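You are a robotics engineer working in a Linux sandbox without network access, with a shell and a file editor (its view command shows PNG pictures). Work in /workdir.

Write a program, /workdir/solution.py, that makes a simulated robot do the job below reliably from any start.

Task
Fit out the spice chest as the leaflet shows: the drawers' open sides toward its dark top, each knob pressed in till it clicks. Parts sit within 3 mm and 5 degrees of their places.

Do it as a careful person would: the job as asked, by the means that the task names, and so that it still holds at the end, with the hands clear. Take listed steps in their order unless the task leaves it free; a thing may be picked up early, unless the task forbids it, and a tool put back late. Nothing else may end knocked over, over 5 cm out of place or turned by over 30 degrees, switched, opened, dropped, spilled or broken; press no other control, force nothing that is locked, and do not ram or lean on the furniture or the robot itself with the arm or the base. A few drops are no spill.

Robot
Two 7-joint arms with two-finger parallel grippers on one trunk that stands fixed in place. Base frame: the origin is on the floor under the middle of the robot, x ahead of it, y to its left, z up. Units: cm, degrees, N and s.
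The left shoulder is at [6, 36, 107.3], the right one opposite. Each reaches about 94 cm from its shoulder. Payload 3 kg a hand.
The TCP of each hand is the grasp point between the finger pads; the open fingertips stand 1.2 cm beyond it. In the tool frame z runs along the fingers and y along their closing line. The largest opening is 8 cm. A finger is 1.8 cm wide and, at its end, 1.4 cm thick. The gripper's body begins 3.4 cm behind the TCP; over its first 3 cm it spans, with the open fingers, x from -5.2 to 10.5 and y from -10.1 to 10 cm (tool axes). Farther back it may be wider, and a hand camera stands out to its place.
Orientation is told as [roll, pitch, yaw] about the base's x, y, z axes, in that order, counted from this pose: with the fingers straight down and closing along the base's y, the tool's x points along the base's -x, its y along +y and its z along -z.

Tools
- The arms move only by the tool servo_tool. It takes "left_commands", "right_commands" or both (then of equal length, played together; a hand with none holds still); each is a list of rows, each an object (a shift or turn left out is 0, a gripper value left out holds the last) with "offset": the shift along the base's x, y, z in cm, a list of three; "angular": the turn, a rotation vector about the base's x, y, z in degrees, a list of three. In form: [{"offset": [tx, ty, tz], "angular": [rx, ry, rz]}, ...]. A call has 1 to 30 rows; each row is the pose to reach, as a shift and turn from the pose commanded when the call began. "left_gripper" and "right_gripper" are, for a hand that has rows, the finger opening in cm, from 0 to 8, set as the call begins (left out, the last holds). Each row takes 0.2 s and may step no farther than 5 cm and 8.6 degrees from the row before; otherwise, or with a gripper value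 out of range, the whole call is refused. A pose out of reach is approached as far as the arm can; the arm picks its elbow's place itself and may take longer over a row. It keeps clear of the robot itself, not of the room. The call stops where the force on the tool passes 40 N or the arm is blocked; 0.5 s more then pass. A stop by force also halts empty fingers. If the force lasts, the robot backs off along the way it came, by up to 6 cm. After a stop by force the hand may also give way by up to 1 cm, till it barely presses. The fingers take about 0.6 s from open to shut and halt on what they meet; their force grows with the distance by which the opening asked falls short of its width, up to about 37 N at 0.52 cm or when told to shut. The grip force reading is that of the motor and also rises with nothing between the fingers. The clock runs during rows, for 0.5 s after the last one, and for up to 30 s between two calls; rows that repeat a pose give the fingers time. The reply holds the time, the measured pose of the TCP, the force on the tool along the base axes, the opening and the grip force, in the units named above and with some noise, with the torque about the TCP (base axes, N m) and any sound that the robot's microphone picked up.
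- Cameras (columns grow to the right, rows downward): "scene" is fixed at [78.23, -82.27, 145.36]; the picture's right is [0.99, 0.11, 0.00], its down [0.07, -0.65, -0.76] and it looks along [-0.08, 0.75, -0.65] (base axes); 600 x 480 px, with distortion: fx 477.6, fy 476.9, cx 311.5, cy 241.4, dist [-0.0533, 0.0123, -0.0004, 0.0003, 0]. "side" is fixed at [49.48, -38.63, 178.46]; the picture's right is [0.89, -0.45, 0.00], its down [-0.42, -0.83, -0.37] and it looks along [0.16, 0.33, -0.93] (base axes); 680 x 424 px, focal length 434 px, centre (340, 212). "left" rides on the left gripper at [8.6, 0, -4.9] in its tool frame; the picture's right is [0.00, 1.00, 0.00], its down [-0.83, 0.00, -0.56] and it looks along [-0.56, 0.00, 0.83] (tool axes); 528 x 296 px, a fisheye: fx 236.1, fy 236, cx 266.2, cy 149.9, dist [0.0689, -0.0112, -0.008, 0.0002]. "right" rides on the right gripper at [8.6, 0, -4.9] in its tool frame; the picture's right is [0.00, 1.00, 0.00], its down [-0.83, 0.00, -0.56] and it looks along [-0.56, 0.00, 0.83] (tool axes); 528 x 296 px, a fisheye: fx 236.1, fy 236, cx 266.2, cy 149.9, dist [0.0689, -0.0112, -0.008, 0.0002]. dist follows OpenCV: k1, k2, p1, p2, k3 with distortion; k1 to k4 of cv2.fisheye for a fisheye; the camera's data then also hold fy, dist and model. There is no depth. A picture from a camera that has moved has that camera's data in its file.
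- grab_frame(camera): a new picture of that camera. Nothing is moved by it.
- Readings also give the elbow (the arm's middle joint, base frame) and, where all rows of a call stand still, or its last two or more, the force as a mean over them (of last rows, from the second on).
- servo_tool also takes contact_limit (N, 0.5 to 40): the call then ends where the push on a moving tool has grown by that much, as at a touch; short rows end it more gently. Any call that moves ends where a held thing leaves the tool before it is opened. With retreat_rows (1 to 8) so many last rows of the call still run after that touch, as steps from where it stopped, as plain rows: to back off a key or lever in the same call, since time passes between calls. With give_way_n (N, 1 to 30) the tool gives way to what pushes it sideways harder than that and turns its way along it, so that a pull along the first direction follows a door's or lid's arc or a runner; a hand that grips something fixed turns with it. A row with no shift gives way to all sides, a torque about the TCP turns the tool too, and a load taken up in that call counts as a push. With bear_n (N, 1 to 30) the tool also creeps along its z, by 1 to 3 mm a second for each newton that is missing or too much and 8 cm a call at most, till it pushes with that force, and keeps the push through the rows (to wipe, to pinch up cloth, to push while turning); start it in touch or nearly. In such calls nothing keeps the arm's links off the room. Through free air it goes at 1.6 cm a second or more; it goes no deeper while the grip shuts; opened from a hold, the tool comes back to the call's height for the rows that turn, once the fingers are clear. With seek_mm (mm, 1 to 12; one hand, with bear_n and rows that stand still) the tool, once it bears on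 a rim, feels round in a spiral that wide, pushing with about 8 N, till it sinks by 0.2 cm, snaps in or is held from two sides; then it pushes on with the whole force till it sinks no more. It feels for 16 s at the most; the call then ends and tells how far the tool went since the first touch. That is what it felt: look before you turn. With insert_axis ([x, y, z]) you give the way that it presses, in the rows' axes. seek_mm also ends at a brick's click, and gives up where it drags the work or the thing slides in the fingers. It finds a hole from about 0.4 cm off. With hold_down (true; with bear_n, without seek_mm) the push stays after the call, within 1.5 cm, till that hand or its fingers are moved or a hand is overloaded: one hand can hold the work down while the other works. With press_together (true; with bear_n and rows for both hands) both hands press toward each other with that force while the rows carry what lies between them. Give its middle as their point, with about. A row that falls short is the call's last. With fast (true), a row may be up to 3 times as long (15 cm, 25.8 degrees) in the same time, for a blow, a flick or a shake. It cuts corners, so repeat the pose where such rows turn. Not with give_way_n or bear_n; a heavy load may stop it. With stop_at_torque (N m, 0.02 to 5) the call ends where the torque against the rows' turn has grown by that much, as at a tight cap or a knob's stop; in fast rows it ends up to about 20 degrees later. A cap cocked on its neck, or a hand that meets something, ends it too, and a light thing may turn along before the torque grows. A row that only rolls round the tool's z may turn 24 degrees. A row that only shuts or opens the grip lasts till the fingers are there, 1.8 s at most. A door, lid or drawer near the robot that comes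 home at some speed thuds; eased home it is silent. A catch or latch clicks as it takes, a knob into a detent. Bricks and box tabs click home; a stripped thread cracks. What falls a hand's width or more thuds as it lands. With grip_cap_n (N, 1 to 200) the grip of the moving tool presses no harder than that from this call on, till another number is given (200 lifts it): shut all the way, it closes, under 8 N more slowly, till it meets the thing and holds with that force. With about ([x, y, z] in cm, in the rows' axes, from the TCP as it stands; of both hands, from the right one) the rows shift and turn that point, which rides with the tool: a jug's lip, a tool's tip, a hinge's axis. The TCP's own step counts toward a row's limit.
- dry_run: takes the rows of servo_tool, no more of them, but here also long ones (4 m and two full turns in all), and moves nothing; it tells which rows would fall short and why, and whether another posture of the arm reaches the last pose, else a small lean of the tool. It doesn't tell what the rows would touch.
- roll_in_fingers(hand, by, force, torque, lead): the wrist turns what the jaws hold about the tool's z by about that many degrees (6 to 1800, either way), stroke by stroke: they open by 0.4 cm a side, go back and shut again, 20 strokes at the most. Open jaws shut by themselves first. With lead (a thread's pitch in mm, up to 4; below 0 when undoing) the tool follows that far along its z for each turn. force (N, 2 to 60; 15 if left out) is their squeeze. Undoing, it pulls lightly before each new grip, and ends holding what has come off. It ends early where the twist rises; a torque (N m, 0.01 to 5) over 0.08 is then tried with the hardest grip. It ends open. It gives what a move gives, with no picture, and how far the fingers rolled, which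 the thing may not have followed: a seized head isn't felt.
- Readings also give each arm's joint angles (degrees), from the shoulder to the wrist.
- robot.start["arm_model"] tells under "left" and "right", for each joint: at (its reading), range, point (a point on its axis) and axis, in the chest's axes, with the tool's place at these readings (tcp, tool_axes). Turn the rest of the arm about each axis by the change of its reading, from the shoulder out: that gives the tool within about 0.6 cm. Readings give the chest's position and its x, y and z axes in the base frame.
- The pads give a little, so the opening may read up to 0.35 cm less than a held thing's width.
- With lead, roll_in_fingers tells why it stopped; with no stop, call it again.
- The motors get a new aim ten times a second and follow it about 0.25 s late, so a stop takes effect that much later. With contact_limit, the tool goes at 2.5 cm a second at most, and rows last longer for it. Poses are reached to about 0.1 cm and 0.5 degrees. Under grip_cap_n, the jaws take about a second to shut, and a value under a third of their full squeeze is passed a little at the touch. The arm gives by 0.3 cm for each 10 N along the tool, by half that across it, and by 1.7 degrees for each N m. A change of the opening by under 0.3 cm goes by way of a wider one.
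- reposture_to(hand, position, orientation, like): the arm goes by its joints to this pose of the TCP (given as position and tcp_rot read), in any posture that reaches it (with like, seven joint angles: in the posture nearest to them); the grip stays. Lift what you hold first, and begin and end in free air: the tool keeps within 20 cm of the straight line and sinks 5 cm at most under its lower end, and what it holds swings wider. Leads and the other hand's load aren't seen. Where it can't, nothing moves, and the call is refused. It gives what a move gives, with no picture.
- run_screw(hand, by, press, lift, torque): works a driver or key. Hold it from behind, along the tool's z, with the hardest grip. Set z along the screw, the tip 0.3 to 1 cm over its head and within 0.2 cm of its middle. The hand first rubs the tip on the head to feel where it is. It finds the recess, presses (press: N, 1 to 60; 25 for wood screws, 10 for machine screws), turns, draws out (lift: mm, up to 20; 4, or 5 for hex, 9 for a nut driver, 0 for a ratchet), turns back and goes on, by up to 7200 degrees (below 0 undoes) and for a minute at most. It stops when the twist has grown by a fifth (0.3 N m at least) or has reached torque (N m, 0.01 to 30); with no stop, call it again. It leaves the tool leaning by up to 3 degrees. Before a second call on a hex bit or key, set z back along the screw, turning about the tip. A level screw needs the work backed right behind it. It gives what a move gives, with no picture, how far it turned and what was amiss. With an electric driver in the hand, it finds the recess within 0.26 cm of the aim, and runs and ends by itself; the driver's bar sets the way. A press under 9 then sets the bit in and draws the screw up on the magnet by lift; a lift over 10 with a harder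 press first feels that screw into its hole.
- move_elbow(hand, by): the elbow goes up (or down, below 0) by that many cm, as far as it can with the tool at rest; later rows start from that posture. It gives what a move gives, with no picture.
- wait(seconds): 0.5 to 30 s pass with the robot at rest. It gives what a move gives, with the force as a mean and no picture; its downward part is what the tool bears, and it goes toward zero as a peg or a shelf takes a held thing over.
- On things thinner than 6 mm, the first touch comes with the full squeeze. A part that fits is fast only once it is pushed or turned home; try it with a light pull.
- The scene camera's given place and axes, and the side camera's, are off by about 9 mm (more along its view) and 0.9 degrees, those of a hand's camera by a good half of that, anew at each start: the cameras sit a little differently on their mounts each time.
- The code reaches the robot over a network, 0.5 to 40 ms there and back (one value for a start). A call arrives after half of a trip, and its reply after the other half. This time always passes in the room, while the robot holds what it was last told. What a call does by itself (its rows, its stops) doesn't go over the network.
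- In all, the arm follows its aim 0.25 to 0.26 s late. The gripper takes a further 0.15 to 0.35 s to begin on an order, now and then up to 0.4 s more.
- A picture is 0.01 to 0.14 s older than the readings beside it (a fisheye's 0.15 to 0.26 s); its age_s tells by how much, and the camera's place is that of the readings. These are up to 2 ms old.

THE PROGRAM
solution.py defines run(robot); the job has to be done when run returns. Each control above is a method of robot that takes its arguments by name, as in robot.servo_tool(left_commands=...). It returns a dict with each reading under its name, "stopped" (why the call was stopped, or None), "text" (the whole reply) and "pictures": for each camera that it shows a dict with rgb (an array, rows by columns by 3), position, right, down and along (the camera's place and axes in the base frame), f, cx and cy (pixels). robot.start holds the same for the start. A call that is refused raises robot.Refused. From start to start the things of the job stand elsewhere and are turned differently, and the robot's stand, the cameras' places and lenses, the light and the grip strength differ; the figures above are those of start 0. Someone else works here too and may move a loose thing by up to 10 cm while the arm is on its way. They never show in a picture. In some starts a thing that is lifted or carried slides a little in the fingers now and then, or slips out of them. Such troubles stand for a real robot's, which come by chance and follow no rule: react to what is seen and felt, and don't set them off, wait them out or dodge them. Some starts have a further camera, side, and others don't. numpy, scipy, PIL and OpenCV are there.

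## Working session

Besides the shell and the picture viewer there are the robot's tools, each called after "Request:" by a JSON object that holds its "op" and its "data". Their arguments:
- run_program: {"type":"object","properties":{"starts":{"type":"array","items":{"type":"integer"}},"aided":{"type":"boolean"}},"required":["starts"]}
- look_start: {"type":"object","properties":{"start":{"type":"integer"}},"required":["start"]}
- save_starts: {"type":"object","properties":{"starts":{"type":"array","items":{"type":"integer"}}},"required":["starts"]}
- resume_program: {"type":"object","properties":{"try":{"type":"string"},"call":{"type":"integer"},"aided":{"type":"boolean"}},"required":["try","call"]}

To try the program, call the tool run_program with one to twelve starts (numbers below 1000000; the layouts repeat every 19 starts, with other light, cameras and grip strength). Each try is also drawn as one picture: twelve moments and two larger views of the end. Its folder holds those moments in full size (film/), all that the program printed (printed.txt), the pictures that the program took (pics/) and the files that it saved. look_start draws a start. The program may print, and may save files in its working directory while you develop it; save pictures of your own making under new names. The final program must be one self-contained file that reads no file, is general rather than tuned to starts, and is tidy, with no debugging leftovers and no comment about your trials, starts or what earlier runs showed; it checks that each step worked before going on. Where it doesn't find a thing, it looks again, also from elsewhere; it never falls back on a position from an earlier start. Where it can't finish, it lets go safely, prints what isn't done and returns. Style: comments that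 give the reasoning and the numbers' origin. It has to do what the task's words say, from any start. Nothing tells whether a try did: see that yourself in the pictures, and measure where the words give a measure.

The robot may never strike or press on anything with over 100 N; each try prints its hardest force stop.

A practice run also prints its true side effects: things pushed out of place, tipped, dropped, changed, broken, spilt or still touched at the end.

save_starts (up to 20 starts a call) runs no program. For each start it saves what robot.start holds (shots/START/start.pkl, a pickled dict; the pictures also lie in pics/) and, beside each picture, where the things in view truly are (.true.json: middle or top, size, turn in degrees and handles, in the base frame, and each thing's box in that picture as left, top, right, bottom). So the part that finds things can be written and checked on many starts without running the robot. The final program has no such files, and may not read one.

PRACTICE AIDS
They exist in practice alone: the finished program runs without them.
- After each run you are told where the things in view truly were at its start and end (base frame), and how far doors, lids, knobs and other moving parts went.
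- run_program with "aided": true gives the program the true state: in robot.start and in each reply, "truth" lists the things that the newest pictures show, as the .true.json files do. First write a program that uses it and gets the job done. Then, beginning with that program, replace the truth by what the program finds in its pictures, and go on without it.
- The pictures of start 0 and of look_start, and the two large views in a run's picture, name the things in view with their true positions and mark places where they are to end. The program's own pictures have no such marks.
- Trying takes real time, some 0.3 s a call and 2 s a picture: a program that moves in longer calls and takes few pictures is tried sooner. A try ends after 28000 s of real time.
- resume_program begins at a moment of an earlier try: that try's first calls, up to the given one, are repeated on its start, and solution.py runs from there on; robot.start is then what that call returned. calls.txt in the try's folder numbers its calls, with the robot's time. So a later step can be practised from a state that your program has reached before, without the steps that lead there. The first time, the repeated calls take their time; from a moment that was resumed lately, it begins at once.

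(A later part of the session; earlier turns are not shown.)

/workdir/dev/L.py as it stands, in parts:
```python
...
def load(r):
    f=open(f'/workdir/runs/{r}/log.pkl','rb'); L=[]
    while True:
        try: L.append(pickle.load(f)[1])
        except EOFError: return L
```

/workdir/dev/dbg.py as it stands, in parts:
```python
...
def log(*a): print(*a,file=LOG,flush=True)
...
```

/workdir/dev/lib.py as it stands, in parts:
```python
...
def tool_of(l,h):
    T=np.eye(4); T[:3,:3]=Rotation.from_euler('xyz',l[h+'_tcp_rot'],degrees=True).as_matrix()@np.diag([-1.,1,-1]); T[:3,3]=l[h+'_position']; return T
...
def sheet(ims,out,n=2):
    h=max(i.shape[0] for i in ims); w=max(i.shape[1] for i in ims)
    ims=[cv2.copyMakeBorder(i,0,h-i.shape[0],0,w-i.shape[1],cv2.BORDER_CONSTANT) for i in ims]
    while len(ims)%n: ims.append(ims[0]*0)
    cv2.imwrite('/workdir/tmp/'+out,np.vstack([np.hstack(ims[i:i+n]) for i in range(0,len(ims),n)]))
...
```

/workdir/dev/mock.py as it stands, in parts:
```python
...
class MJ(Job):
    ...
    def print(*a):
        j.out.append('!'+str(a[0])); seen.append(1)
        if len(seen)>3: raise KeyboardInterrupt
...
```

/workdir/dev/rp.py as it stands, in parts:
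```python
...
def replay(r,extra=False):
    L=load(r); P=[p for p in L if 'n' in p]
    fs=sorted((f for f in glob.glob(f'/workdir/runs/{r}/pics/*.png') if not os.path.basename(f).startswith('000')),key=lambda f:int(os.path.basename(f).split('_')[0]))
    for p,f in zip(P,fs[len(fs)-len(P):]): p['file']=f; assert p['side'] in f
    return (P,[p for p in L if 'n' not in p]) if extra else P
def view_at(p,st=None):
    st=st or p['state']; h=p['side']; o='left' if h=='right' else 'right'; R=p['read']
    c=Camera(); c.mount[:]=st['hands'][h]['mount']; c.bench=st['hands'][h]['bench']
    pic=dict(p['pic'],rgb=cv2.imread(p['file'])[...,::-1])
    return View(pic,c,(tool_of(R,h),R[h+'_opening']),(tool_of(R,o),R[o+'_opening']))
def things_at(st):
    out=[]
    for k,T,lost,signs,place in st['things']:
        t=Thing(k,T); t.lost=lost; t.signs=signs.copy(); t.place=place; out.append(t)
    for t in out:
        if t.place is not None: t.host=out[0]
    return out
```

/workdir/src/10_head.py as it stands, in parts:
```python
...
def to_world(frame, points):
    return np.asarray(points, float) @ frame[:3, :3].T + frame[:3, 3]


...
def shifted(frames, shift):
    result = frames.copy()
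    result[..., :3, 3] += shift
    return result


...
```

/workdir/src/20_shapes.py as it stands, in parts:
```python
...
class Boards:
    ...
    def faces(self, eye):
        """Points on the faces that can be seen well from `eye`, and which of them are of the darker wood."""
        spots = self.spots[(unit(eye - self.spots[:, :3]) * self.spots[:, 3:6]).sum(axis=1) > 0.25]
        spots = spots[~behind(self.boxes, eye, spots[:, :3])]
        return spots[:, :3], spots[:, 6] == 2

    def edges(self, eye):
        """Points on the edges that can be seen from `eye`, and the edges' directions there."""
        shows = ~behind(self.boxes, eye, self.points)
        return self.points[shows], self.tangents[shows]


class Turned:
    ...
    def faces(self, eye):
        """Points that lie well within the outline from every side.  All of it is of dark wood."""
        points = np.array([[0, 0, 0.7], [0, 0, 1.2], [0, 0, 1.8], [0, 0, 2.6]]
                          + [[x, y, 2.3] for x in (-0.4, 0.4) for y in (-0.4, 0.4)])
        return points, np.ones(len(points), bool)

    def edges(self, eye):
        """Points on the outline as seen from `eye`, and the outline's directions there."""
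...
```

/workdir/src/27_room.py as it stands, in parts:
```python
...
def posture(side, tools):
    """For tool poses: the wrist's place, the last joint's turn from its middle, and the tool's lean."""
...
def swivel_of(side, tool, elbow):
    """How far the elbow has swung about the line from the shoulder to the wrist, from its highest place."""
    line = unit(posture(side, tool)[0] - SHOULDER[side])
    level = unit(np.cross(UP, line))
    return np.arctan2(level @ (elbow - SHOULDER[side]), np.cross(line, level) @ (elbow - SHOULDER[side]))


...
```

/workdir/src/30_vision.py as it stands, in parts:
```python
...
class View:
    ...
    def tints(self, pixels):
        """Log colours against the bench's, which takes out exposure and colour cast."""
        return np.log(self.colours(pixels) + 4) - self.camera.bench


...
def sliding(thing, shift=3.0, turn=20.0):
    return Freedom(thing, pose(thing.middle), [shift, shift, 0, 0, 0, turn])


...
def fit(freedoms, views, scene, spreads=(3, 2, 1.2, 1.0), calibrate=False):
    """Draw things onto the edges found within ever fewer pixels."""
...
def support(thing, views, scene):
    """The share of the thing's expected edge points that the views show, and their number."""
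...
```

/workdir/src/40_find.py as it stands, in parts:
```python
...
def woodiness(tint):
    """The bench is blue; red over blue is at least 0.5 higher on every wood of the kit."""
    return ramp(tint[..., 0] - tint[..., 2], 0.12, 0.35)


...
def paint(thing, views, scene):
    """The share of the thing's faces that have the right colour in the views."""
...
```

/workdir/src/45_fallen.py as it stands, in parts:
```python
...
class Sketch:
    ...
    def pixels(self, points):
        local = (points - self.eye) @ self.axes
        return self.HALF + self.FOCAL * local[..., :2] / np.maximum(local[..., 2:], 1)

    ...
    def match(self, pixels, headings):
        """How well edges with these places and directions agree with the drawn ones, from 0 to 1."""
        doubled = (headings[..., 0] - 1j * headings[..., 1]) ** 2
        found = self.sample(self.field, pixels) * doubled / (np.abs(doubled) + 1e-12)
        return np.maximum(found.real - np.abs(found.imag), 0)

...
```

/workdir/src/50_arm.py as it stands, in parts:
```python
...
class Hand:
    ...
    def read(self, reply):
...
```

```bash
cd /workdir && grep -v "^#" runs/018_start0/log.txt | sed 's/  */ /g' | cut -c1-260
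```

```text
start left t 0.0 swivel -0.5 elbow [11.14, 34.14, 139.45] q [10.0, -5.3, 7.4, 134.9, 0.9, 50.3, 16.8] miss [0. 0. 0.] [0. 0. 0.]
 TEXT ['left hand out of reach, approached as far as the arm can: row 1'] None
elbow 30 left t 0.9 swivel -0.5 elbow [11.14, 34.14, 139.45] q [10.0, -5.3, 7.4, 134.9, 0.9, 50.3, 16.8] miss [ 0. 0. -0.01] [0. 0. 0.]
at (62, 30, 98) 0 (0, 0) left t 3.3 swivel 0.8 elbow [18.82, 34.99, 137.59] q [4.2, 8.6, 1.9, 121.8, -0.4, 49.6, 6.3] miss [-0.02 0.04 0. ] [ 0. 0. -0.]
at (80, 30, 98) 60 (0, -45) left t 7.8 swivel -5.8 elbow [28.17, 31.48, 130.8] q [15.1, 29.8, -10.8, 111.2, 3.2, -5.4, 64.7] miss [0.04 0.01 0.04] [ 0.01 -0.15 0.02]
 TEXT ['left hand out of reach, approached as far as the arm can: row 1'] None
elbow 20 left t 8.6 swivel -5.8 elbow [28.17, 31.48, 130.8] q [15.1, 29.8, -10.8, 111.2, 3.2, -5.4, 64.7] miss [0.04 0.01 0.05] [ 0.01 -0.15 0.02]
after row left t 10.4 swivel -5.6 elbow [27.95, 31.6, 131.07] q [15.5, 28.7, -11.1, 111.4, 3.2, -4.5, 64.6] miss [-0.04 0. -0.03] [ 0.01 -0.11 0.02]
at (82, 10, 95) -60 (-25, -35) left t 15.9 swivel 29.9 elbow [34.45, 37.61, 122.9] q [-13.7, 49.4, 36.2, 91.0, -36.2, 8.4, -23.3] miss [-0.01 0. 0.01] [ 0.03 -0.09 0.24]
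 TEXT ['left hand out of reach, approached as far as the arm can: row 1'] None
elbow 20 left t 17.5 swivel 14.1 elbow [33.23, 32.88, 125.14] q [0.0, 43.3, 22.8, 93.3, 7.2, 5.3, -55.4] miss [0. 0.01 0. ] [-0. -0.02 0.07]
after row left t 19.3 swivel 13.5 elbow [32.81, 32.79, 125.56] q [0.1, 42.1, 22.6, 93.5, 7.1, 6.2, -54.8] miss [-0.02 0.01 0.02] [ 0.02 -0.07 0.16]
at (62, 36, 96) 0 (0, 0) left t 23.6 swivel -0.5 elbow [19.63, 35.77, 136.87] q [0.6, 9.9, -0.7, 123.3, 0.5, 46.9, -0.5] miss [ 0. -0.03 0.04] [-0.14 0. -0.07]
at (70, 42, 96) -100 (40, 0) left t 29.0 swivel 3.2 elbow [27.31, 34.29, 132.01] q [4.4, 26.2, -0.3, 102.1, -45.2, 64.1, -70.6] miss [ 0.02 -0.04 0.01] [-0.02 0.12 0.21]
at (60, 30, 98) 0 (0, 0) left t 34.3 swivel 0.2 elbow [17.19, 34.86, 137.65] q [4.8, 5.8, 1.5, 125.6, -0.2, 48.9, 6.2] miss [ 0.02 0.05 -0.03] [ 0.07 0.21 -0.14]
 TEXT ['left hand out of reach, approached as far as the arm can: row 1', 'the left forearm leant on something, up to 52 N', 'stops so far: 1', 'stopped (left hand): the arm was blocked (forearm on something outside); the commanded pose is now the measured one
elbow -5 left t 36.7 swivel 18.5 elbow [18.26, 43.14, 136.38] q [-63.6, 17.6, 72.4, 124.9, -22.1, 51.8, 21.6] miss [ 0.03 -0.11 0.12] [ 0.37 -0.09 -0.34]
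 TEXT ['the left forearm leant on something, up to 17 N', 'stops so far: 1'] None
elbow 2 left t 37.6 swivel 14.6 elbow [18.2, 41.37, 136.83] q [-59.6, 14.4, 67.7, 125.2, -17.7, 50.8, 18.6] miss [0.01 0.04 0.11] [ 0.37 0.01 -0.24]
 REFUSED 60 is not a number from -40 to 40
elbow 60 left t 37.6 swivel 14.6 elbow [18.2, 41.37, 136.83] q [-59.6, 14.4, 67.7, 125.2, -17.7, 50.8, 18.6] miss [0.01 0.04 0.11] [ 0.37 0.01 -0.24]
at (62, 30, 98) 0 (0, 0) right t 40.2 swivel -0.2 elbow [19.01, -34.7, 137.2] q [2.7, 8.6, 3.4, 121.8, -0.7, 49.6, 6.5] miss [-0.03 -0.03 0. ] [0. 0. 0.]
at (80, 30, 98) 60 (0, -45) right t 44.7 swivel 5.2 elbow [28.42, -31.68, 130.73] q [15.2, 29.7, -11.0, 111.2, 1.6, -5.2, 66.0] miss [0.01 0.05 0.03] [-0.12 -0.06 0.14]
at (82, 10, 95) -60 (-25, -35) right t 50.3 swivel -31.9 elbow [34.49, -38.09, 122.38] q [-14.6, 50.1, 37.5, 90.5, -38.0, 9.0, -22.6] miss [ 0.02 0.05 -0.01] [-0.07 -0.02 0.02]
 TEXT ['right hand out of reach, approached as far as the arm can: row 1', 'stops so far: 1'] None
elbow 20 right t 51.8 swivel -16.6 elbow [33.52, -33.55, 124.57] q [-2.6, 44.2, 25.3, 93.2, -0.5, 5.5, -49.8] miss [0. 0.08 0.01] [0.05 0.02 0.18]
after row right t 53.8 swivel -15.7 elbow [33.1, -33.4, 125.17] q [-1.6, 42.8, 24.4, 93.3, 2.6, 6.4, -51.8] miss [0.03 0.03 0.04] [-0.05 -0.01 0.01]
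at (62, 36, 96) 0 (0, 0) right t 58.2 swivel -0.3 elbow [19.38, -36.12, 137.03] q [-2.9, 9.8, 3.0, 123.5, -0.6, 46.6, 0.4] miss [-0.04 0.03 -0.01] [ 0.07 -0.07 0.07]
at (70, 42, 96) -100 (40, 0) right t 63.5 swivel -4.5 elbow [27.47, -34.81, 131.95] q [1.6, 26.2, 2.9, 102.2, -46.8, 64.7, -69.6] miss [-0.01 0.01 -0.03] [-0.08 -0.07 -0.14]
at (60, 30, 98) 0 (0, 0) right t 69.0 swivel -1.5 elbow [17.38, -35.45, 137.78] q [1.6, 5.6, 4.8, 125.8, -0.8, 48.5, 6.8] miss [ 0.03 -0.02 0.03] [-0.07 -0.07 0.07]
 TEXT ['stops so far: 1'] None
elbow -5 right t 71.5 swivel -37.5 elbow [20.0, -51.03, 132.52] q [-71.3, 35.1, 83.8, 123.3, -41.7, 59.9, 35.0] miss [ 0.01 -0.03 0. ] [-0.17 -0.07 -0.03]
 TEXT ['stops so far: 1'] None
elbow 2 right t 72.5 swivel -31.9 elbow [19.11, -48.98, 133.98] q [-70.1, 29.6, 81.2, 123.9, -35.8, 56.8, 31.2] miss [-0. 0.02 0.03] [-0.07 -0.07 0.07]
 REFUSED 60 is not a number from -40 to 40
elbow 60 right t 72.5 swivel -31.9 elbow [19.11, -48.98, 133.98] q [-70.1, 29.6, 81.2, 123.9, -35.8, 56.8, 31.2] miss [-0. 0.02 0.03] [-0.07 -0.07 0.07]
```

```bash
cd /workdir && for r in runs/017_*; do echo $r $(grep -c ELBOW $r/log.txt) $(grep -c "leant on" $r/log.txt); done; grep -h -B3 -A1 "leant on" runs/017_start64/log.txt | sed 's/  */ /g' | cut -c1-250 | head -40; cat dev/L.py
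```

```text
runs/017_start57 2 2
runs/017_start58 0 0
runs/017_start59 0 0
runs/017_start60 12 0
runs/017_start61 0 0
runs/017_start62 0 0
runs/017_start63 21 0
runs/017_start64 3 4
runs/017_start65 0 0
runs/017_start67 16 0
#667 1060.1 l n1 {'gripper': 0.0} [73.14 41.96 75.83] [ -0.1 38.3 -179.2] F [0.9 0.3 0.1] o 1.77 
#668 1061.6 l n5 [73.15 41.9 78.32] [ -0.1 38.3 -179.2] F [-1.4 0.6 -0.6] o 1.77 
>> put_down left [75.83 31.98 76.5 ]
#669 1064.5 l n21 [73.8 38.33 82.19] [ 19.8 23.6 -153.6] F [-0.3 0.7 0. ] o 1.77 ELBOW [30.94, 47.17, 125.2] ['the left forearm leant on something, up to 34 N', 'stopped in row 8 (left hand): the arm was blocked (forearm on something outside); the co
!! MISHAP put_down the left hand did not arrive: stopped in row 8 (left hand): the arm was blocked (forearm on something outside); the commanded pose is now the measured one None
>> advance knob
>> put_down left [75.83 31.98 76.5 ]
#670 1066.4 l n20 [74.17 37.08 84.94] [ 29.3 10.7 -131.2] F [-0.1 -0.6 -0.4] o 1.77 ELBOW [29.78, 47.69, 126.06] ['the left forearm leant on something, up to 12 N', 'stopped in row 7 (left hand): the arm was blocked (forearm on something outside); th
!! MISHAP put_down the left hand did not arrive: stopped in row 7 (left hand): the arm was blocked (forearm on something outside); the commanded pose is now the measured one None
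>> advance knob
>> put_down left [75.83 31.98 76.5 ]
#671 1071.9 r n21 [ 54.11 -49.8 102.92] [ 0.3 0.2 -0.3] F [-0.8 0.6 0.4] o 8.0 ELBOW [29.78, 47.69, 126.06] ['the left forearm leant on something, up to 15 N']
#672 1078.6 l n30 [75.44 31.65 81.09] [ -0.2 -37.5 45.1] F [0.1 0.9 0.3] o 1.77 ['the left forearm leant on something, up to 9 N']
<< watch left [75.33 31.48 79.14] = False 
import pickle,numpy as np
def load(r):
    f=open(f'/workdir/runs/{r}/log.pkl','rb'); L=[]
    while True:
        try: L.append(pickle.load(f)[1])
        except EOFError: return L
```

```bash
cd /workdir && grep -h -B3 -A1 "leant on" runs/017_start57/log.txt | sed 's/  */ /g' | cut -c1-250 | head -20; grep -h -B12 "^#669" runs/017_start64/log.txt | sed 's/  */ /g' | cut -c1-200; for s in 60 63 67; do grep -h ELBOW runs/017_start$s/log.txt | sed 's/  */ /g' | cut -c1-150 | awk 'NR%3==1'; done; python3 -c "
import pickle;print(pickle.load(open('dev/edges.pkl','rb')))"
```

```text
#627 pic 140 left
<< confirm knob@[70.9 4.8 75.5] = 0.38 moved [ 0.04 -0.2 ] -0.1
!! MISHAP grasp the knob is not where it was [70.87 4.8 75.5 ]
#628 1043.0 l n14 [ 56.24 37.14 102.39] [-0.2 0. -1.8] F [-0.4 -0.6 0.6] o 3.3 ELBOW [11.46, 42.92, 138.66] ['the left forearm leant on something, up to 34 N', 'stopped in row 14 (left hand): the arm was blocked (forearm on something outside); the co
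#629 1043.7 l n1 [ 56.26 37.24 102.34] [-0.2 0.1 -1.8] F [-0.3 -0.2 -0.4] o 3.3 ELBOW [11.46, 42.92, 138.66] ['the left forearm leant on something, up to 17 N']
END ['knob', 'knob'] cpu 162 MB 306
#656 1049.8 l n30 {'gripper': 3.3} [73.18 41.83 82.93] [ -0.3 38.5 179.6] F [0.2 0.1 0.8] o 3.25 
#658 pic 127 left
<< confirm knob@[74. 41.9 74.8] = 0.60 moved [ 0.04 -0.04] 0.8
#659 1052.2 l n4 [73.34 41.79 78.47] [ -0.1 38.3 -179.2] F [0.4 0.1 0.5] o 3.25 
#661 1054.0 l n1 [73.33 41.79 78.44] [ -0.1 38.3 -179.2] F [-0.1 0.3 0.1] o 3.25 
#663 1055.8 l n1 [73.21 41.8 78.36] [ -0.1 38.3 -179.3] F [-0.6 -0.3 0. ] o 3.25 
#664 1057.8 l n7 {'t_limit': 5} [73.14 41.96 75.82] [ -0.1 38.3 -179.2] F [-0.2 -0.5 0. ] o 3.25 
#666 pic 128 left
<< confirm knob@[74. 41.9 74.8] = 0.64 moved [-0. -0.07] -2.5
#667 1060.1 l n1 {'gripper': 0.0} [73.14 41.96 75.83] [ -0.1 38.3 -179.2] F [0.9 0.3 0.1] o 1.77 
#668 1061.6 l n5 [73.15 41.9 78.32] [ -0.1 38.3 -179.2] F [-1.4 0.6 -0.6] o 1.77 
>> put_down left [75.83 31.98 76.5 ]
#669 1064.5 l n21 [73.8 38.33 82.19] [ 19.8 23.6 -153.6] F [-0.3 0.7 0. ] o 1.77 ELBOW [30.94, 47.17, 125.2] ['the left forearm leant on something, up to 34 N', 'stopped in row 8 (left hand): the arm 
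#11 18.5 l n15 {'gripper': 8.0} [ 70.03 35.97 100.08] [ 0. 0.1 -95.1] F [-0.6 -0.6 -0.5] o 7.99 ELBOW [25.0, 47.37, 131.05] 
#151 271.9 l n30 {'gripper': 0.0} [86.61 34.81 89.9 ] [ 14.5 3.8 -149.8] F [ 0.2 0.2 -1.1] o 0.0 ELBOW [36.39, 44.19, 116.6] 
#154 281.1 l n10 {'bear_n': 3} [86.69 38.82 83.17] [ 14.5 3.8 -149.6] F [-0.6 -0.4 1.3] o 0.0 ELBOW [36.7, 45.22, 112.88] 
#174 315.6 l n4 [80.91 35.25 83.67] [ 0.2 0. -94.3] F [-0.2 0.2 -0.9] o 2.25 ELBOW [35.83, 42.16, 118.62] 
#77 149.6 l n15 [70. 41.84 78.51] [ 0. 0. -60.1] F [-1.3 0.5 -0.8] o 1.79 ELBOW [31.86, 42.94, 125.71] 
#83 155.4 l n1 {'gripper': 3.3} [70.05 42.05 76.46] [ -0.2 1. -60.1] F [0.6 0. 0.4] o 3.29 ELBOW [33.05, 42.85, 123.84] 
#88 162.1 r n9 {'gripper': 3.3} [58.92 1.6 83.6 ] [-0.1 0. -8.3] F [-0.1 0.3 0.1] o 3.3 ELBOW [30.21, 42.31, 128.03] 
#95 168.0 r n1 [58.87 1.74 79.02] [-0.1 0. -8.8] F [ 0. -0.5 0.4] o 3.3 ELBOW [30.21, 42.31, 128.03] 
#100 173.8 r n5 [58.8 1.75 78.97] [-0.1 0. -8.3] F [0.1 0.1 0.4] o 1.82 ELBOW [30.21, 42.31, 128.03] 
#106 181.0 r n1 [ 66.29 -34.02 76.88] [ 0.2 0.7 -15.1] F [-0.1 0.1 0.2] o 1.82 ELBOW [30.21, 42.31, 128.03] 
#110 185.4 r n1 {'gripper': 3.3} [ 66.15 -34.01 76.48] [ 0.2 0.7 -15.1] F [-0.7 0.2 0.1] o 3.31 ELBOW [30.21, 42.31, 128.03] 
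#152 253.7 l n12 {'gripper': 2.3} [79.99 35.5 87.97] [ 0.1 0. -80.7] F [ 0.1 -0.2 0.4] o 2.29 ELBOW [34.83, 43.34, 121.03] 
#160 261.4 l n1 {'gripper': 0.0} [80.24 35.39 81.18] [ 0.1 0. -80.5] F [-1. 0.6 0.2] o 0.76 ELBOW [35.82, 43.51, 117.38] 
#186 298.8 l n4 [73.65 37.63 83.64] [ 0.1 -0.2 -79. ] F [-0.3 -0.2 -0.4] o 2.07 ELBOW [32.2, 46.02, 124.61] 
#192 305.9 l n5 [73.71 37.77 83.63] [ 0.1 -0.2 -78.9] F [ 0.4 -0.1 0.1] o 0.54 ELBOW [31.66, 46.03, 124.49] 
#219 346.4 l n7 {'t_limit': 5} [74.64 32.09 81.08] [ -0.2 0.2 -79.4] F [0. 0.6 0.3] o 2.11 ELBOW [34.25, 43.33, 122.33] 
#224 353.1 r n11 [ 53.93 -50.02 102.98] [0. 0.2 0. ] F [-0.1 -0.7 -0.9] o 7.99 ELBOW [33.04, 43.02, 123.79] 
{4: (53, 60), 0: (np.float32(54.4), np.float32(53.0)), 1: (np.float32(54.6), np.float32(58.0)), 3: (np.float32(59.2), np.float32(68.0)), 7: (np.float32(54.6), np.float32(58.2)), 8: (np.float32(55.2), np.float32(53.0)), 18: (np.float32(54.8), np.float32(66.8)), 2: (np.float32(54.6), np.float32(57.8)), 5: (np.float32(54.4), np.float32(57.8)), 6: (np.float32(54.0), np.float32(58.0)), 9: (np.float32(54.4), np.float32(67.2)), 10: (np.float32(54.2), np.float32(67.4)), 11: (np.float32(54.4), np.float32(58.2)), 12: (np.float32(54.4), np.float32(64.0)), 13: (np.float32(54.4), np.float32(58.6)), 14: (np.float32(54.6), np.float32(57.8)), 15: (np.float32(53.8), np.float32(57.8)), 16: (np.float32(54.6), np.float32(52.2)), 17: (np.float32(54.4), np.float32(58.6))}
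```

```bash
cd /workdir && cat > tmp/sw.py <<'EOF'
exec(open('/workdir/dev/lib.py').read()); exec(open('/workdir/dev/L.py').read())
import glob,os
rows=[]
for r in sorted(glob.glob('/workdir/runs/01[4-7]_*')):
    r=os.path.basename(r)
    try: P=load(r)
    except Exception as e: continue
    out=[]
    for p in P:
        s=p['side']; rd=p['read']; T=tool_of(rd,s); sw=np.degrees(swivel_of(s,T,np.array(rd[s+'_elbow'])))
        q=rd[s+'_joint angles']; rows.append([s=='left',sw,*q,*rd[s+'_elbow'],*T[:3,3],posture(s,T)[2],p['i']])
        if p['i']<8: out.append(f"{sw:.0f}({rd[s+'_elbow'][1]:.0f})")
    print(r,*out,P[0]['read']['left_joint angles'],P[0]['read']['chest position'])
R=np.array(rows); L=R[R[:,0]==1]
print(len(L),np.percentile(L[:,1],[0,1,5,25,50,75,95,99,100]).round())
for lo,hi in((-90,-10),(-10,0),(0,10),(10,20),(20,35),(35,50),(50,70),(70,140)):
    m=(L[:,7]>=lo)&(L[:,7]<hi)
    if m.any(): print('q6',lo,hi,m.sum(),np.percentile(np.abs(L[m,1]),[50,90,100]).round(), 'elbow y max',L[m,10].max())
EOF
python3 tmp/sw.py; python3 - <<'EOF'
import pickle
st=pickle.load(open('/workdir/shots/0/start.pkl','rb'))
print([ (j['range']) for j in st['arm_model']['left']['joints']] if 'joints' in st['arm_model']['left'] else st['arm_model']['left'])
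EOF
```

```text
014_start0 0(36) -2(35) 6(34) 8(39) 19(40) 27(33) 14(32) 6(28) [3.3, -0.4, 0.0, 128.5, 0.0, 51.9, 3.3] [0.0, -0.02, 107.3]
014_start14 -0(36) -2(35) 7(34) 8(39) 18(40) 27(33) 13(31) 5(28) [3.6, -0.3, -0.5, 128.7, 0.0, 51.7, 3.1] [0.0, -0.02, 107.29]
014_start4 -0(35) -1(36) 6(34) 8(39) 20(40) 26(33) 14(32) 5(28) [2.7, -0.2, 0.8, 128.3, 0.0, 51.9, 3.5] [0.01, 0.0, 107.29]
014_start7 -1(35) -1(35) 6(34) 8(39) 19(40) 26(33) 13(31) 6(28) [2.4, -0.3, 0.8, 128.4, 0.0, 51.9, 3.2] [0.0, 0.01, 107.28]
{'at': [10.02, -5.29, 7.42, 134.95, 0.89, 50.31, 16.85], 'range': [[-164.0, 164.0], [-99.0, 99.0], [-164.0, 164.0], [6.0, 174.0], [-164.0, 164.0], [-33.0, 179.0], [-209.0, 119.0]], 'point': [[6.0, 36.0, 0.0], [6.0, 36.0, 0.0], [3.13, 36.51, 31.47], [10.97, 34.04, 32.22], [44.25, 23.83, 14.04], [44.25, 23.83, 14.04], [52.67, 21.28, 3.34]], 'axis': [[0.0, 0.0, -1.0], [0.174, 0.9848, 0.0], [0.0908, -0.016, -0.9957], [0.2992, 0.9541, 0.0119], [-0.7364, 0.2229, 0.6388], [0.2897, 0.9571, 0.0], [0.0001, 0.0, 1.0]], 'slides': [False, False, False, False, False, False, False], 'tcp': [52.67, 21.28, -6.66], 'tool_axes': [[-1.0, -0.0001, 0.0001], [-0.0001, 1.0, 0.0], [-0.0001, 0.0, -1.0]]}Traceback (most recent call last):
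  File "/workdir/tmp/sw.py", line 10, in <module>
    s=p['side']; rd=p['read']; T=tool_of(rd,s); sw=np.degrees(swivel_of(s,T,np.array(rd[s+'_elbow'])))
      ~^^^^^^^^
KeyError: 'side'
```

```bash
cd /workdir && sed -i "s/    out=\[\]/    out=[]; P=[p for p in P if 'side' in p]/" tmp/sw.py && python3 tmp/sw.py
```

```text
014_start0 0(36) -2(35) 6(34) 8(39) 19(40) 27(33) 14(32) 6(28) [3.3, -0.4, 0.0, 128.5, 0.0, 51.9, 3.3] [0.0, -0.02, 107.3]
014_start14 -0(36) -2(35) 7(34) 8(39) 18(40) 27(33) 13(31) 5(28) [3.6, -0.3, -0.5, 128.7, 0.0, 51.7, 3.1] [0.0, -0.02, 107.29]
014_start4 -0(35) -1(36) 6(34) 8(39) 20(40) 26(33) 14(32) 5(28) [2.7, -0.2, 0.8, 128.3, 0.0, 51.9, 3.5] [0.01, 0.0, 107.29]
014_start7 -1(35) -1(35) 6(34) 8(39) 19(40) 26(33) 13(31) 6(28) [2.4, -0.3, 0.8, 128.4, 0.0, 51.9, 3.2] [0.0, 0.01, 107.28]
015_start20 -0(35) -1(36) 7(34) 10(40) 19(41) 28(33) 15(32) 7(28) [1.4, -0.5, 1.9, 128.7, 0.0, 51.8, 3.3] [-0.0, -0.02, 107.29]
015_start21 -0(35) -2(35) 4(33) 6(38) 17(40) 25(32) 11(31) 5(28) [7.3, -0.2, -3.9, 128.6, 0.0, 51.7, 3.4] [0.0, -0.0, 107.32]
015_start24 0(36) -1(35) 4(33) 8(39) 18(40) 26(33) 13(31) 6(28) [4.6, -0.4, -1.3, 128.3, 0.0, 52.1, 3.3] [-0.01, -0.01, 107.31]
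015_start29 0(36) -2(35) 6(34) 7(39) 18(40) 25(33) 12(31) 5(28) [4.5, -0.4, -1.3, 128.7, 0.0, 51.8, 3.2] [-0.01, -0.01, 107.3]
015_start30 0(36) -2(35) 3(33) 7(39) 17(40) 23(32) 11(31) 4(27) [8.5, -0.5, -5.2, 128.9, -0.1, 51.6, 3.3] [-0.03, -0.01, 107.29]
015_start35 -1(35) -1(36) 6(34) 8(39) 18(40) 26(33) 13(31) 5(28) [3.1, -0.4, 0.2, 128.7, 0.0, 51.7, 3.3] [-0.01, 0.0, 107.3]
016_start40 -0(35) -2(35) 5(33) 6(38) 18(40) 25(33) 12(31) 5(27) [7.1, -0.5, -3.8, 128.9, 0.0, 51.5, 3.3] [-0.01, 0.02, 107.29]
016_start43 0(36) -1(36) 6(34) 8(39) 19(40) 27(33) 13(31) 6(28) [2.8, -0.4, 0.5, 128.6, 0.0, 51.8, 3.3] [0.01, 0.0, 107.3]
016_start46 0(36) -2(35) 5(33) 8(39) 18(40) 26(33) 13(31) 6(28) [4.5, -0.5, -1.4, 128.9, 0.0, 51.5, 3.1] [-0.01, 0.01, 107.29]
017_start57 -0(36) -2(35) 4(33) 7(39) 17(40) 26(33) 12(31) 5(27) [5.8, -0.4, -2.6, 128.5, 0.0, 51.9, 3.2] [0.01, 0.01, 107.3]
017_start58 0(36) -1(36) 7(34) 9(39) 19(40) 26(33) 13(31) 6(28) [1.8, 0.1, 1.4, 128.3, 0.0, 51.6, 3.2] [-0.0, -0.01, 107.31]
017_start59 0(36) -2(35) 5(33) 8(39) 19(40) 26(33) 13(31) 6(28) [3.9, -0.4, -0.5, 128.6, 0.0, 51.8, 3.4] [0.0, -0.0, 107.3]
017_start60 0(36) 8(39) 29(38) 32(47) 46(48) 53(38) 40(38) 26(34) [-31.7, -0.4, 35.0, 128.7, 0.3, 51.7, 3.1] [-0.0, -0.0, 107.29]
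017_start61 -0(35) -2(35) 5(33) 8(39) 19(40) 27(33) 13(31) 5(28) [3.1, -0.4, 0.3, 128.6, 0.0, 51.8, 3.3] [0.01, -0.01, 107.3]
017_start62 0(36) -2(35) 4(33) 8(39) 18(40) 24(33) 13(31) 5(28) [4.9, -0.2, -1.7, 128.6, 0.0, 51.6, 3.2] [0.02, 0.01, 107.3]
017_start63 0(36) -1(36) 8(34) 10(40) 22(41) 29(33) 16(32) 8(28) [-1.1, -0.5, 4.3, 128.8, 0.1, 51.7, 3.2] [-0.01, -0.0, 107.3]
017_start64 -0(35) -1(36) 8(34) 9(39) 21(41) 29(33) 16(32) 7(28) [0.7, -0.7, 2.4, 129.0, 0.0, 51.7, 3.1] [0.0, 0.02, 107.29]
017_start65 -0(35) -1(35) 5(33) 8(39) 18(40) 26(33) 13(31) 6(28) [3.3, -0.4, -0.1, 128.6, 0.0, 51.8, 3.2] [0.02, -0.01, 107.3]
017_start67 -0(35) -1(36) 6(34) 9(39) 20(41) 27(33) 14(32) 6(28) [1.6, -0.7, 1.6, 128.8, 0.0, 51.8, 3.2] [0.0, 0.01, 107.31]
1318 [-78. -42. -26.  -5.   5.  13.  30.  46.  60.]
q6 -90 -10 8 [ 5. 36. 37.] elbow y max 41.3
q6 -10 0 2 [1. 1. 1.] elbow y max 36.71
q6 0 10 10 [2. 2. 2.] elbow y max 32.19
q6 10 20 32 [ 7. 26. 52.] elbow y max 34.43
q6 20 35 94 [ 8. 23. 78.] elbow y max 41.38
q6 35 50 244 [12. 27. 68.] elbow y max 50.15
q6 50 70 749 [11. 27. 53.] elbow y max 48.36
q6 70 140 179 [14. 39. 51.] elbow y max 42.92
```

```bash
cd /workdir && cat dev/lib.py dev/rp.py dev/show.py | cut -c1-220; grep -h "confirm knob" runs/017_*/log.txt | sed 's/.* = //' | awk '{printf "%.1f\n",$1}' | sort | uniq -c
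```

```text
import os
os.environ['OMP_NUM_THREADS']='1'; os.environ['OPENBLAS_NUM_THREADS']='1'
import glob,pickle,time,sys
for f in sorted(glob.glob('/workdir/src/*.py')): exec(compile(open(f).read(),f,'exec'))
np.set_printoptions(precision=3,suppress=True,linewidth=200)
RUNS=[f'004_start{i}' for i in (0,1,3,7,8,18)]+[f'005_start{i}' for i in (2,5,6,9,10,11,12,13,14,15,16,17)]
def tool_of(l,h):
    T=np.eye(4); T[:3,:3]=Rotation.from_euler('xyz',l[h+'_tcp_rot'],degrees=True).as_matrix()@np.diag([-1.,1,-1]); T[:3,3]=l[h+'_position']; return T
def mkview(l,r,mounts):
    h=list(r['pictures'])[0]
    o='left' if h=='right' else 'right'
    return View(r['pictures'][h],mounts[h],(tool_of(l,h),l[h+'_opening']),(tool_of(l,o),l[o+'_opening']))
KIND={'spice chest case':'case','one-groove shelf':'lower shelf','two-groove shelf':'upper shelf','divider':'divider','small drawer':'small drawer','wide drawer':'wide drawer','drawer knob':'knob','knob rack':'rack','she
def truth_things(lists):
    th={}
    for L in lists:
        for t in L:
            if t['name'] in KIND: th[(t['name'],tuple(t['centre']))]=t
    out=[]
    for t in th.values():
        x=Thing(KIND[t['name']],level_pose(*t['centre'][:2],t['foot_top_z'][0],t['yaw'])); x.t=t; out.append(x)
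    return out
def survey(run):
    L=pickle.load(open(f'/workdir/runs/{run}/log.pkl','rb'))
    mounts={'left':Camera(),'right':Camera()}
    E=L[1:17] if not run.startswith('002') else L
    return [mkview(l,r,mounts) for l,r in E],truth_things([r['truth'] for l,r in E]),mounts,L
def draw(v,things,scene=None,s=2):
    im=cv2.resize(v.image[...,::-1].copy(),None,fx=s,fy=s,interpolation=cv2.INTER_CUBIC)
    for tr in traces_of(things,[v],scene or things):
        tr.snap(1.2)
        for p,o,w in zip(v.pixels(to_world(tr.thing.pose,tr.points)),tr.offset,tr.weight):
            cv2.circle(im,tuple(np.round(((p+.5)*s-.5)*16).astype(int)),16,(0,255,0) if abs(o)<.9 and w>.3 else (0,0,255),-1,cv2.LINE_AA,4)
    return im
def sheet(ims,out,n=2):
    h=max(i.shape[0] for i in ims); w=max(i.shape[1] for i in ims)
    ims=[cv2.copyMakeBorder(i,0,h-i.shape[0],0,w-i.shape[1],cv2.BORDER_CONSTANT) for i in ims]
    while len(ims)%n: ims.append(ims[0]*0)
    cv2.imwrite('/workdir/tmp/'+out,np.vstack([np.hstack(ims[i:i+n]) for i in range(0,len(ims),n)]))
def calibrated(run):
    views,th,m,L=survey(run); M=pickle.load(open('/workdir/dev/mounts.pkl','rb'))[run]
    for k in m: m[k].mount[:]=M[k][0]; m[k].bench=M[k][1]
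    for v in views: v.update()
    return views,th,m,L
def ortho(v,frame,half,z,res=0.04):
    g=np.dstack(np.meshgrid(np.arange(-half[0],half[0],res),np.arange(half[1],-half[1],-res),[z]))
    return v.colours(v.pixels(to_world(frame,g))).astype(np.uint8)[...,::-1]
def scatter(x,y,c,title,W=420,H=330):
    im=np.full((H,W,3),255,np.uint8); X=30+(x-x.min())/np.ptp(x)*(W-40); Y=H-20-(y-y.min())/np.ptp(y)*(H-45)
    col=cv2.applyColorMap((255*(c-c.min())/np.ptp(c)).astype(np.uint8)[:,None],cv2.COLORMAP_JET)[:,0]
    for t in np.linspace(0,1,6):
        cv2.putText(im,f'{x.min()+t*np.ptp(x):.0f}',(int(20+t*(W-45)),H-4),0,.38,(0,0,0)); cv2.putText(im,f'{y.min()+t*np.ptp(y):.0f}',(0,int(H-18-t*(H-45))),0,.38,(0,0,0))
    for a,b,k in zip(X,Y,col): cv2.circle(im,(int(a),int(b)),2,tuple(map(int,k)),-1)
    cv2.putText(im,f'{title} [{c.min():.0f}..{c.max():.0f}]',(30,12),0,.42,(0,0,0)); return im
exec(open('/workdir/dev/lib.py').read()); exec(open('/workdir/dev/L.py').read())
def replay(r,extra=False):
    L=load(r); P=[p for p in L if 'n' in p]
    fs=sorted((f for f in glob.glob(f'/workdir/runs/{r}/pics/*.png') if not os.path.basename(f).startswith('000')),key=lambda f:int(os.path.basename(f).split('_')[0]))
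    for p,f in zip(P,fs[len(fs)-len(P):]): p['file']=f; assert p['side'] in f
    return (P,[p for p in L if 'n' not in p]) if extra else P
def view_at(p,st=None):
    st=st or p['state']; h=p['side']; o='left' if h=='right' else 'right'; R=p['read']
    c=Camera(); c.mount[:]=st['hands'][h]['mount']; c.bench=st['hands'][h]['bench']
    pic=dict(p['pic'],rgb=cv2.imread(p['file'])[...,::-1])
    return View(pic,c,(tool_of(R,h),R[h+'_opening']),(tool_of(R,o),R[o+'_opening']))
def things_at(st):
    out=[]
    for k,T,lost,signs,place in st['things']:
        t=Thing(k,T); t.lost=lost; t.signs=signs.copy(); t.place=place; out.append(t)
    for t in out:
        if t.place is not None: t.host=out[0]
    return out
# show.py run pic[,pic..] [x y z half]: pictures with the believed things drawn in
exec(open('/workdir/dev/rp.py').read())
P={p['i']:p for p in replay(sys.argv[1])}; ims=[]
def crop(v,c,size=400,half=13):
    z=unit(c-v.eye); x=unit(np.cross(z,UP+[1e-3,0,0])); y=np.cross(z,x); g=np.linspace(-half,half,size)
    return v.colours(v.pixels(c+g[None,:,None]*x+g[:,None,None]*y)).astype(np.uint8)[...,::-1].copy()
for i in map(int,sys.argv[2].split(',')):
    v=view_at(P[i]); th=[t for t in things_at(P[i]['state']) if not t.lost]
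    ims.append(crop(v,np.array(sys.argv[3:6],float),half=float(sys.argv[6])) if len(sys.argv)>3 else draw(v,th))
sheet(ims,'a.png',min(len(ims),3 if len(sys.argv)>3 else 2))
      4 0.0
      1 0.3
     14 0.4
     13 0.5
     38 0.6
     39 0.7
     91 0.8
     38 0.9
```

```bash
cd /workdir && cat > tmp/kn.py <<'EOF'
exec(open('/workdir/dev/rp.py').read())
import re
out=[];ims=[]
for r in sorted(glob.glob('/workdir/runs/017_*')):
    r=os.path.basename(r); P={p['i']:p for p in replay(r)}
    lines=open(f'/workdir/runs/{r}/log.txt').read().split('\n')
    for a,b in zip(lines,lines[1:]):
        m=re.match(r'#\d+ pic (\d+)',a); n=re.match(r'<< confirm knob@\[(.*?)\] = (\S+)',b)
        if m and n:
            p=P[int(m[1])]; v=view_at(p); th=[t for t in things_at(p['state']) if not t.lost]; c=np.array(n[1].split(),float)
            k=min([t for t in th if t.kind=='knob'],key=lambda t:np.linalg.norm(t.middle-c))
            for t in th: t.host=None
            if float(n[2])<.56:
                k.pose=shifted(k.pose,(c-k.middle)*[1,1,0]); fit([sliding(k,.5,4)],[v],th,(2,1.2,1))
                s=support(k,[v],th); pa=paint(k,[v],th)
                pts=to_world(k.pose,k.shape.faces(None)[0]); t=v.tints(v.pixels(pts)[None])[0]
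                print(r,m[1],n[2],f'sup {s[0]:.2f} n {s[1]} paint {pa:.2f} wood {woodiness(t).mean():.2f} shade {t.mean(axis=1).round(1)}')
                u=v.pixels(k.middle).astype(int); im=cv2.copyMakeBorder(v.image[...,::-1],40,40,40,40,0)[u[1]:u[1]+80,u[0]:u[0]+80]; im=cv2.resize(im,None,fx=2,fy=2); cv2.putText(im,f'{r[-2:]}:{m[1]} {n[2]}',(2,12),0,.45,(0,255,255)); ims.append(im)
sheet(ims,'a.png',8)
EOF
python3 tmp/kn.py
```

```text
Traceback (most recent call last):
  File "/workdir/tmp/kn.py", line 19, in <module>
    sheet(ims,'a.png',8)
    ~~~~~^^^^^^^^^^^^^^^
  File "<string>", line 36, in sheet
ValueError: max() iterable argument is empty
```

View /workdir/tmp/a.png

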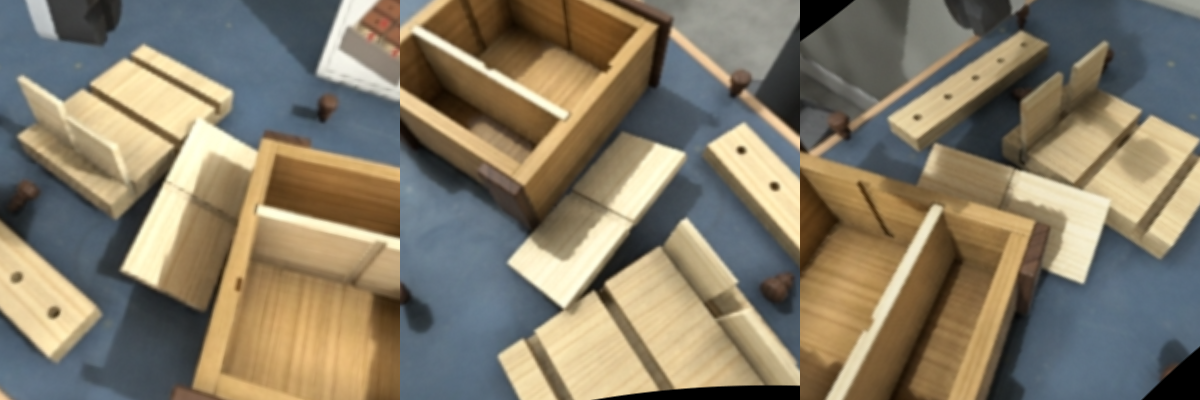

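```bash
cd /workdir && sed -i "s/\\\\\] = (/\\\\] += (/" tmp/kn.py && python3 tmp/kn.py
```

```text
017_start57 87 0.47 sup 0.60 n 53 paint 1.00 wood 1.00 shade [-1.4 -1.4 -1.2 -1.1 -1.1 -1.1 -1.2 -1.2]
017_start57 98 0.39 sup 0.59 n 46 paint 0.77 wood 1.00 shade [-1.2 -1.2 -0.4  0.1 -0.2 -0.8  0.2 -0.5]
017_start57 104 0.40 sup 0.74 n 43 paint 0.72 wood 1.00 shade [-1.2 -1.1 -0.2  0.1 -0.  -0.5  0.1 -0.4]
017_start57 110 0.40 sup 0.68 n 43 paint 0.69 wood 1.00 shade [-1.2 -1.1 -0.3  0.1  0.  -0.5  0.1 -0.4]
017_start57 116 0.37 sup 0.62 n 46 paint 0.78 wood 1.00 shade [-1.3 -1.2 -0.4  0.1 -0.2 -0.7  0.1 -0.4]
017_start57 122 0.37 sup 0.59 n 44 paint 0.72 wood 1.00 shade [-1.2 -1.1 -0.3  0.2 -0.1 -0.6  0.2 -0.3]
017_start57 128 0.38 sup 0.69 n 43 paint 0.73 wood 1.00 shade [-1.3 -1.2 -0.3  0.1  0.  -0.5  0.1 -0.5]
017_start57 134 0.37 sup 0.60 n 44 paint 0.77 wood 1.00 shade [-1.3 -1.2 -0.4  0.1 -0.2 -0.7  0.1 -0.4]
017_start57 140 0.38 sup 0.65 n 44 paint 0.75 wood 1.00 shade [-1.2 -1.1 -0.3  0.1 -0.  -0.5  0.1 -0.5]
017_start58 101 0.45 sup 0.54 n 42 paint 1.00 wood 1.00 shade [-1.1 -1.  -1.  -0.9 -1.  -1.  -1.  -0.9]
017_start58 102 0.40 sup 0.43 n 51 paint 1.00 wood 1.00 shade [-1.4 -1.2 -1.1 -1.1 -1.1 -1.2 -1.1 -1.1]
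017_start58 105 0.48 sup 0.54 n 43 paint 1.00 wood 1.00 shade [-1.5 -1.3 -0.7 -0.4 -0.9 -0.7 -0.5 -0.4]
017_start58 106 0.26 sup 0.33 n 50 paint 1.00 wood 1.00 shade [-2.  -1.8 -1.2 -1.2 -1.4 -1.2 -1.1 -1.1]
017_start58 108 0.39 sup 0.48 n 45 paint 0.97 wood 1.00 shade [-1.4 -1.1 -0.4 -0.3 -0.3 -0.6 -0.1 -0.4]
017_start58 114 0.43 sup 0.59 n 41 paint 0.97 wood 1.00 shade [-1.3 -0.9 -0.4 -0.2 -0.1 -0.5 -0.1 -0.4]
017_start59 88 0.48 sup 0.57 n 53 paint 1.00 wood 1.00 shade [-1.4 -1.2 -1.2 -1.1 -1.  -1.1 -1.  -1. ]
017_start59 102 0.51 sup 0.57 n 45 paint 1.00 wood 1.00 shade [-1.4 -1.  -0.7 -0.8 -0.8 -0.8 -0.9 -0.9]
017_start59 103 0.37 sup 0.45 n 55 paint 1.00 wood 1.00 shade [-1.3 -1.6 -1.1 -1.  -1.3 -1.1 -1.  -1.2]
017_start60 24 0.46 sup 0.55 n 51 paint 0.98 wood 1.00 shade [-1.1 -1.  -0.8 -0.3 -0.6 -0.7 -0.1 -0.4]
017_start60 25 0.53 sup 0.61 n 55 paint 1.00 wood 1.00 shade [-1.3 -1.3 -1.9 -1.3 -1.6 -1.8 -1.6 -1.6]
017_start61 88 0.50 sup 0.59 n 53 paint 0.98 wood 1.00 shade [-1.5 -1.5 -1.2 -0.3 -0.9 -1.3 -0.1 -1.3]
017_start62 18 0.54 sup 0.65 n 49 paint 0.97 wood 1.00 shade [-1.1 -0.9 -0.5 -0.2 -0.4 -0.7 -0.1 -0.3]
017_start62 19 0.45 sup 0.55 n 55 paint 1.00 wood 1.00 shade [-1.3 -0.9 -1.4 -0.7 -1.  -1.2 -1.1 -1.1]
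017_start64 81 0.00 sup 0.08 n 53 paint 0.00 wood 0.00 shade [0.  0.  0.1 0.1 0.1 0.  0.1 0. ]
017_start64 119 0.37 sup 0.47 n 57 paint 1.00 wood 1.00 shade [-0.4 -0.5 -0.7 -0.5 -0.9 -0.2 -0.9 -0.1]
017_start65 97 0.55 sup 0.80 n 22 paint 0.96 wood 1.00 shade [-1.7 -1.7 -1.5 -0.1 -1.7 -1.7  0.5  0.5]
017_start67 95 0.53 sup 0.59 n 54 paint 1.00 wood 1.00 shade [-0.9 -1.2 -0.9 -0.9 -0.9 -1.  -0.9 -0.9]
017_start67 101 0.53 sup 0.63 n 54 paint 1.00 wood 1.00 shade [-0.5 -1.1 -0.8 -0.5 -0.5 -0.9 -0.4 -0.7]
017_start67 105 0.54 sup 0.60 n 55 paint 1.00 wood 1.00 shade [-1.4 -1.1 -1.6 -0.9 -1.1 -1.3 -1.  -1.4]
```

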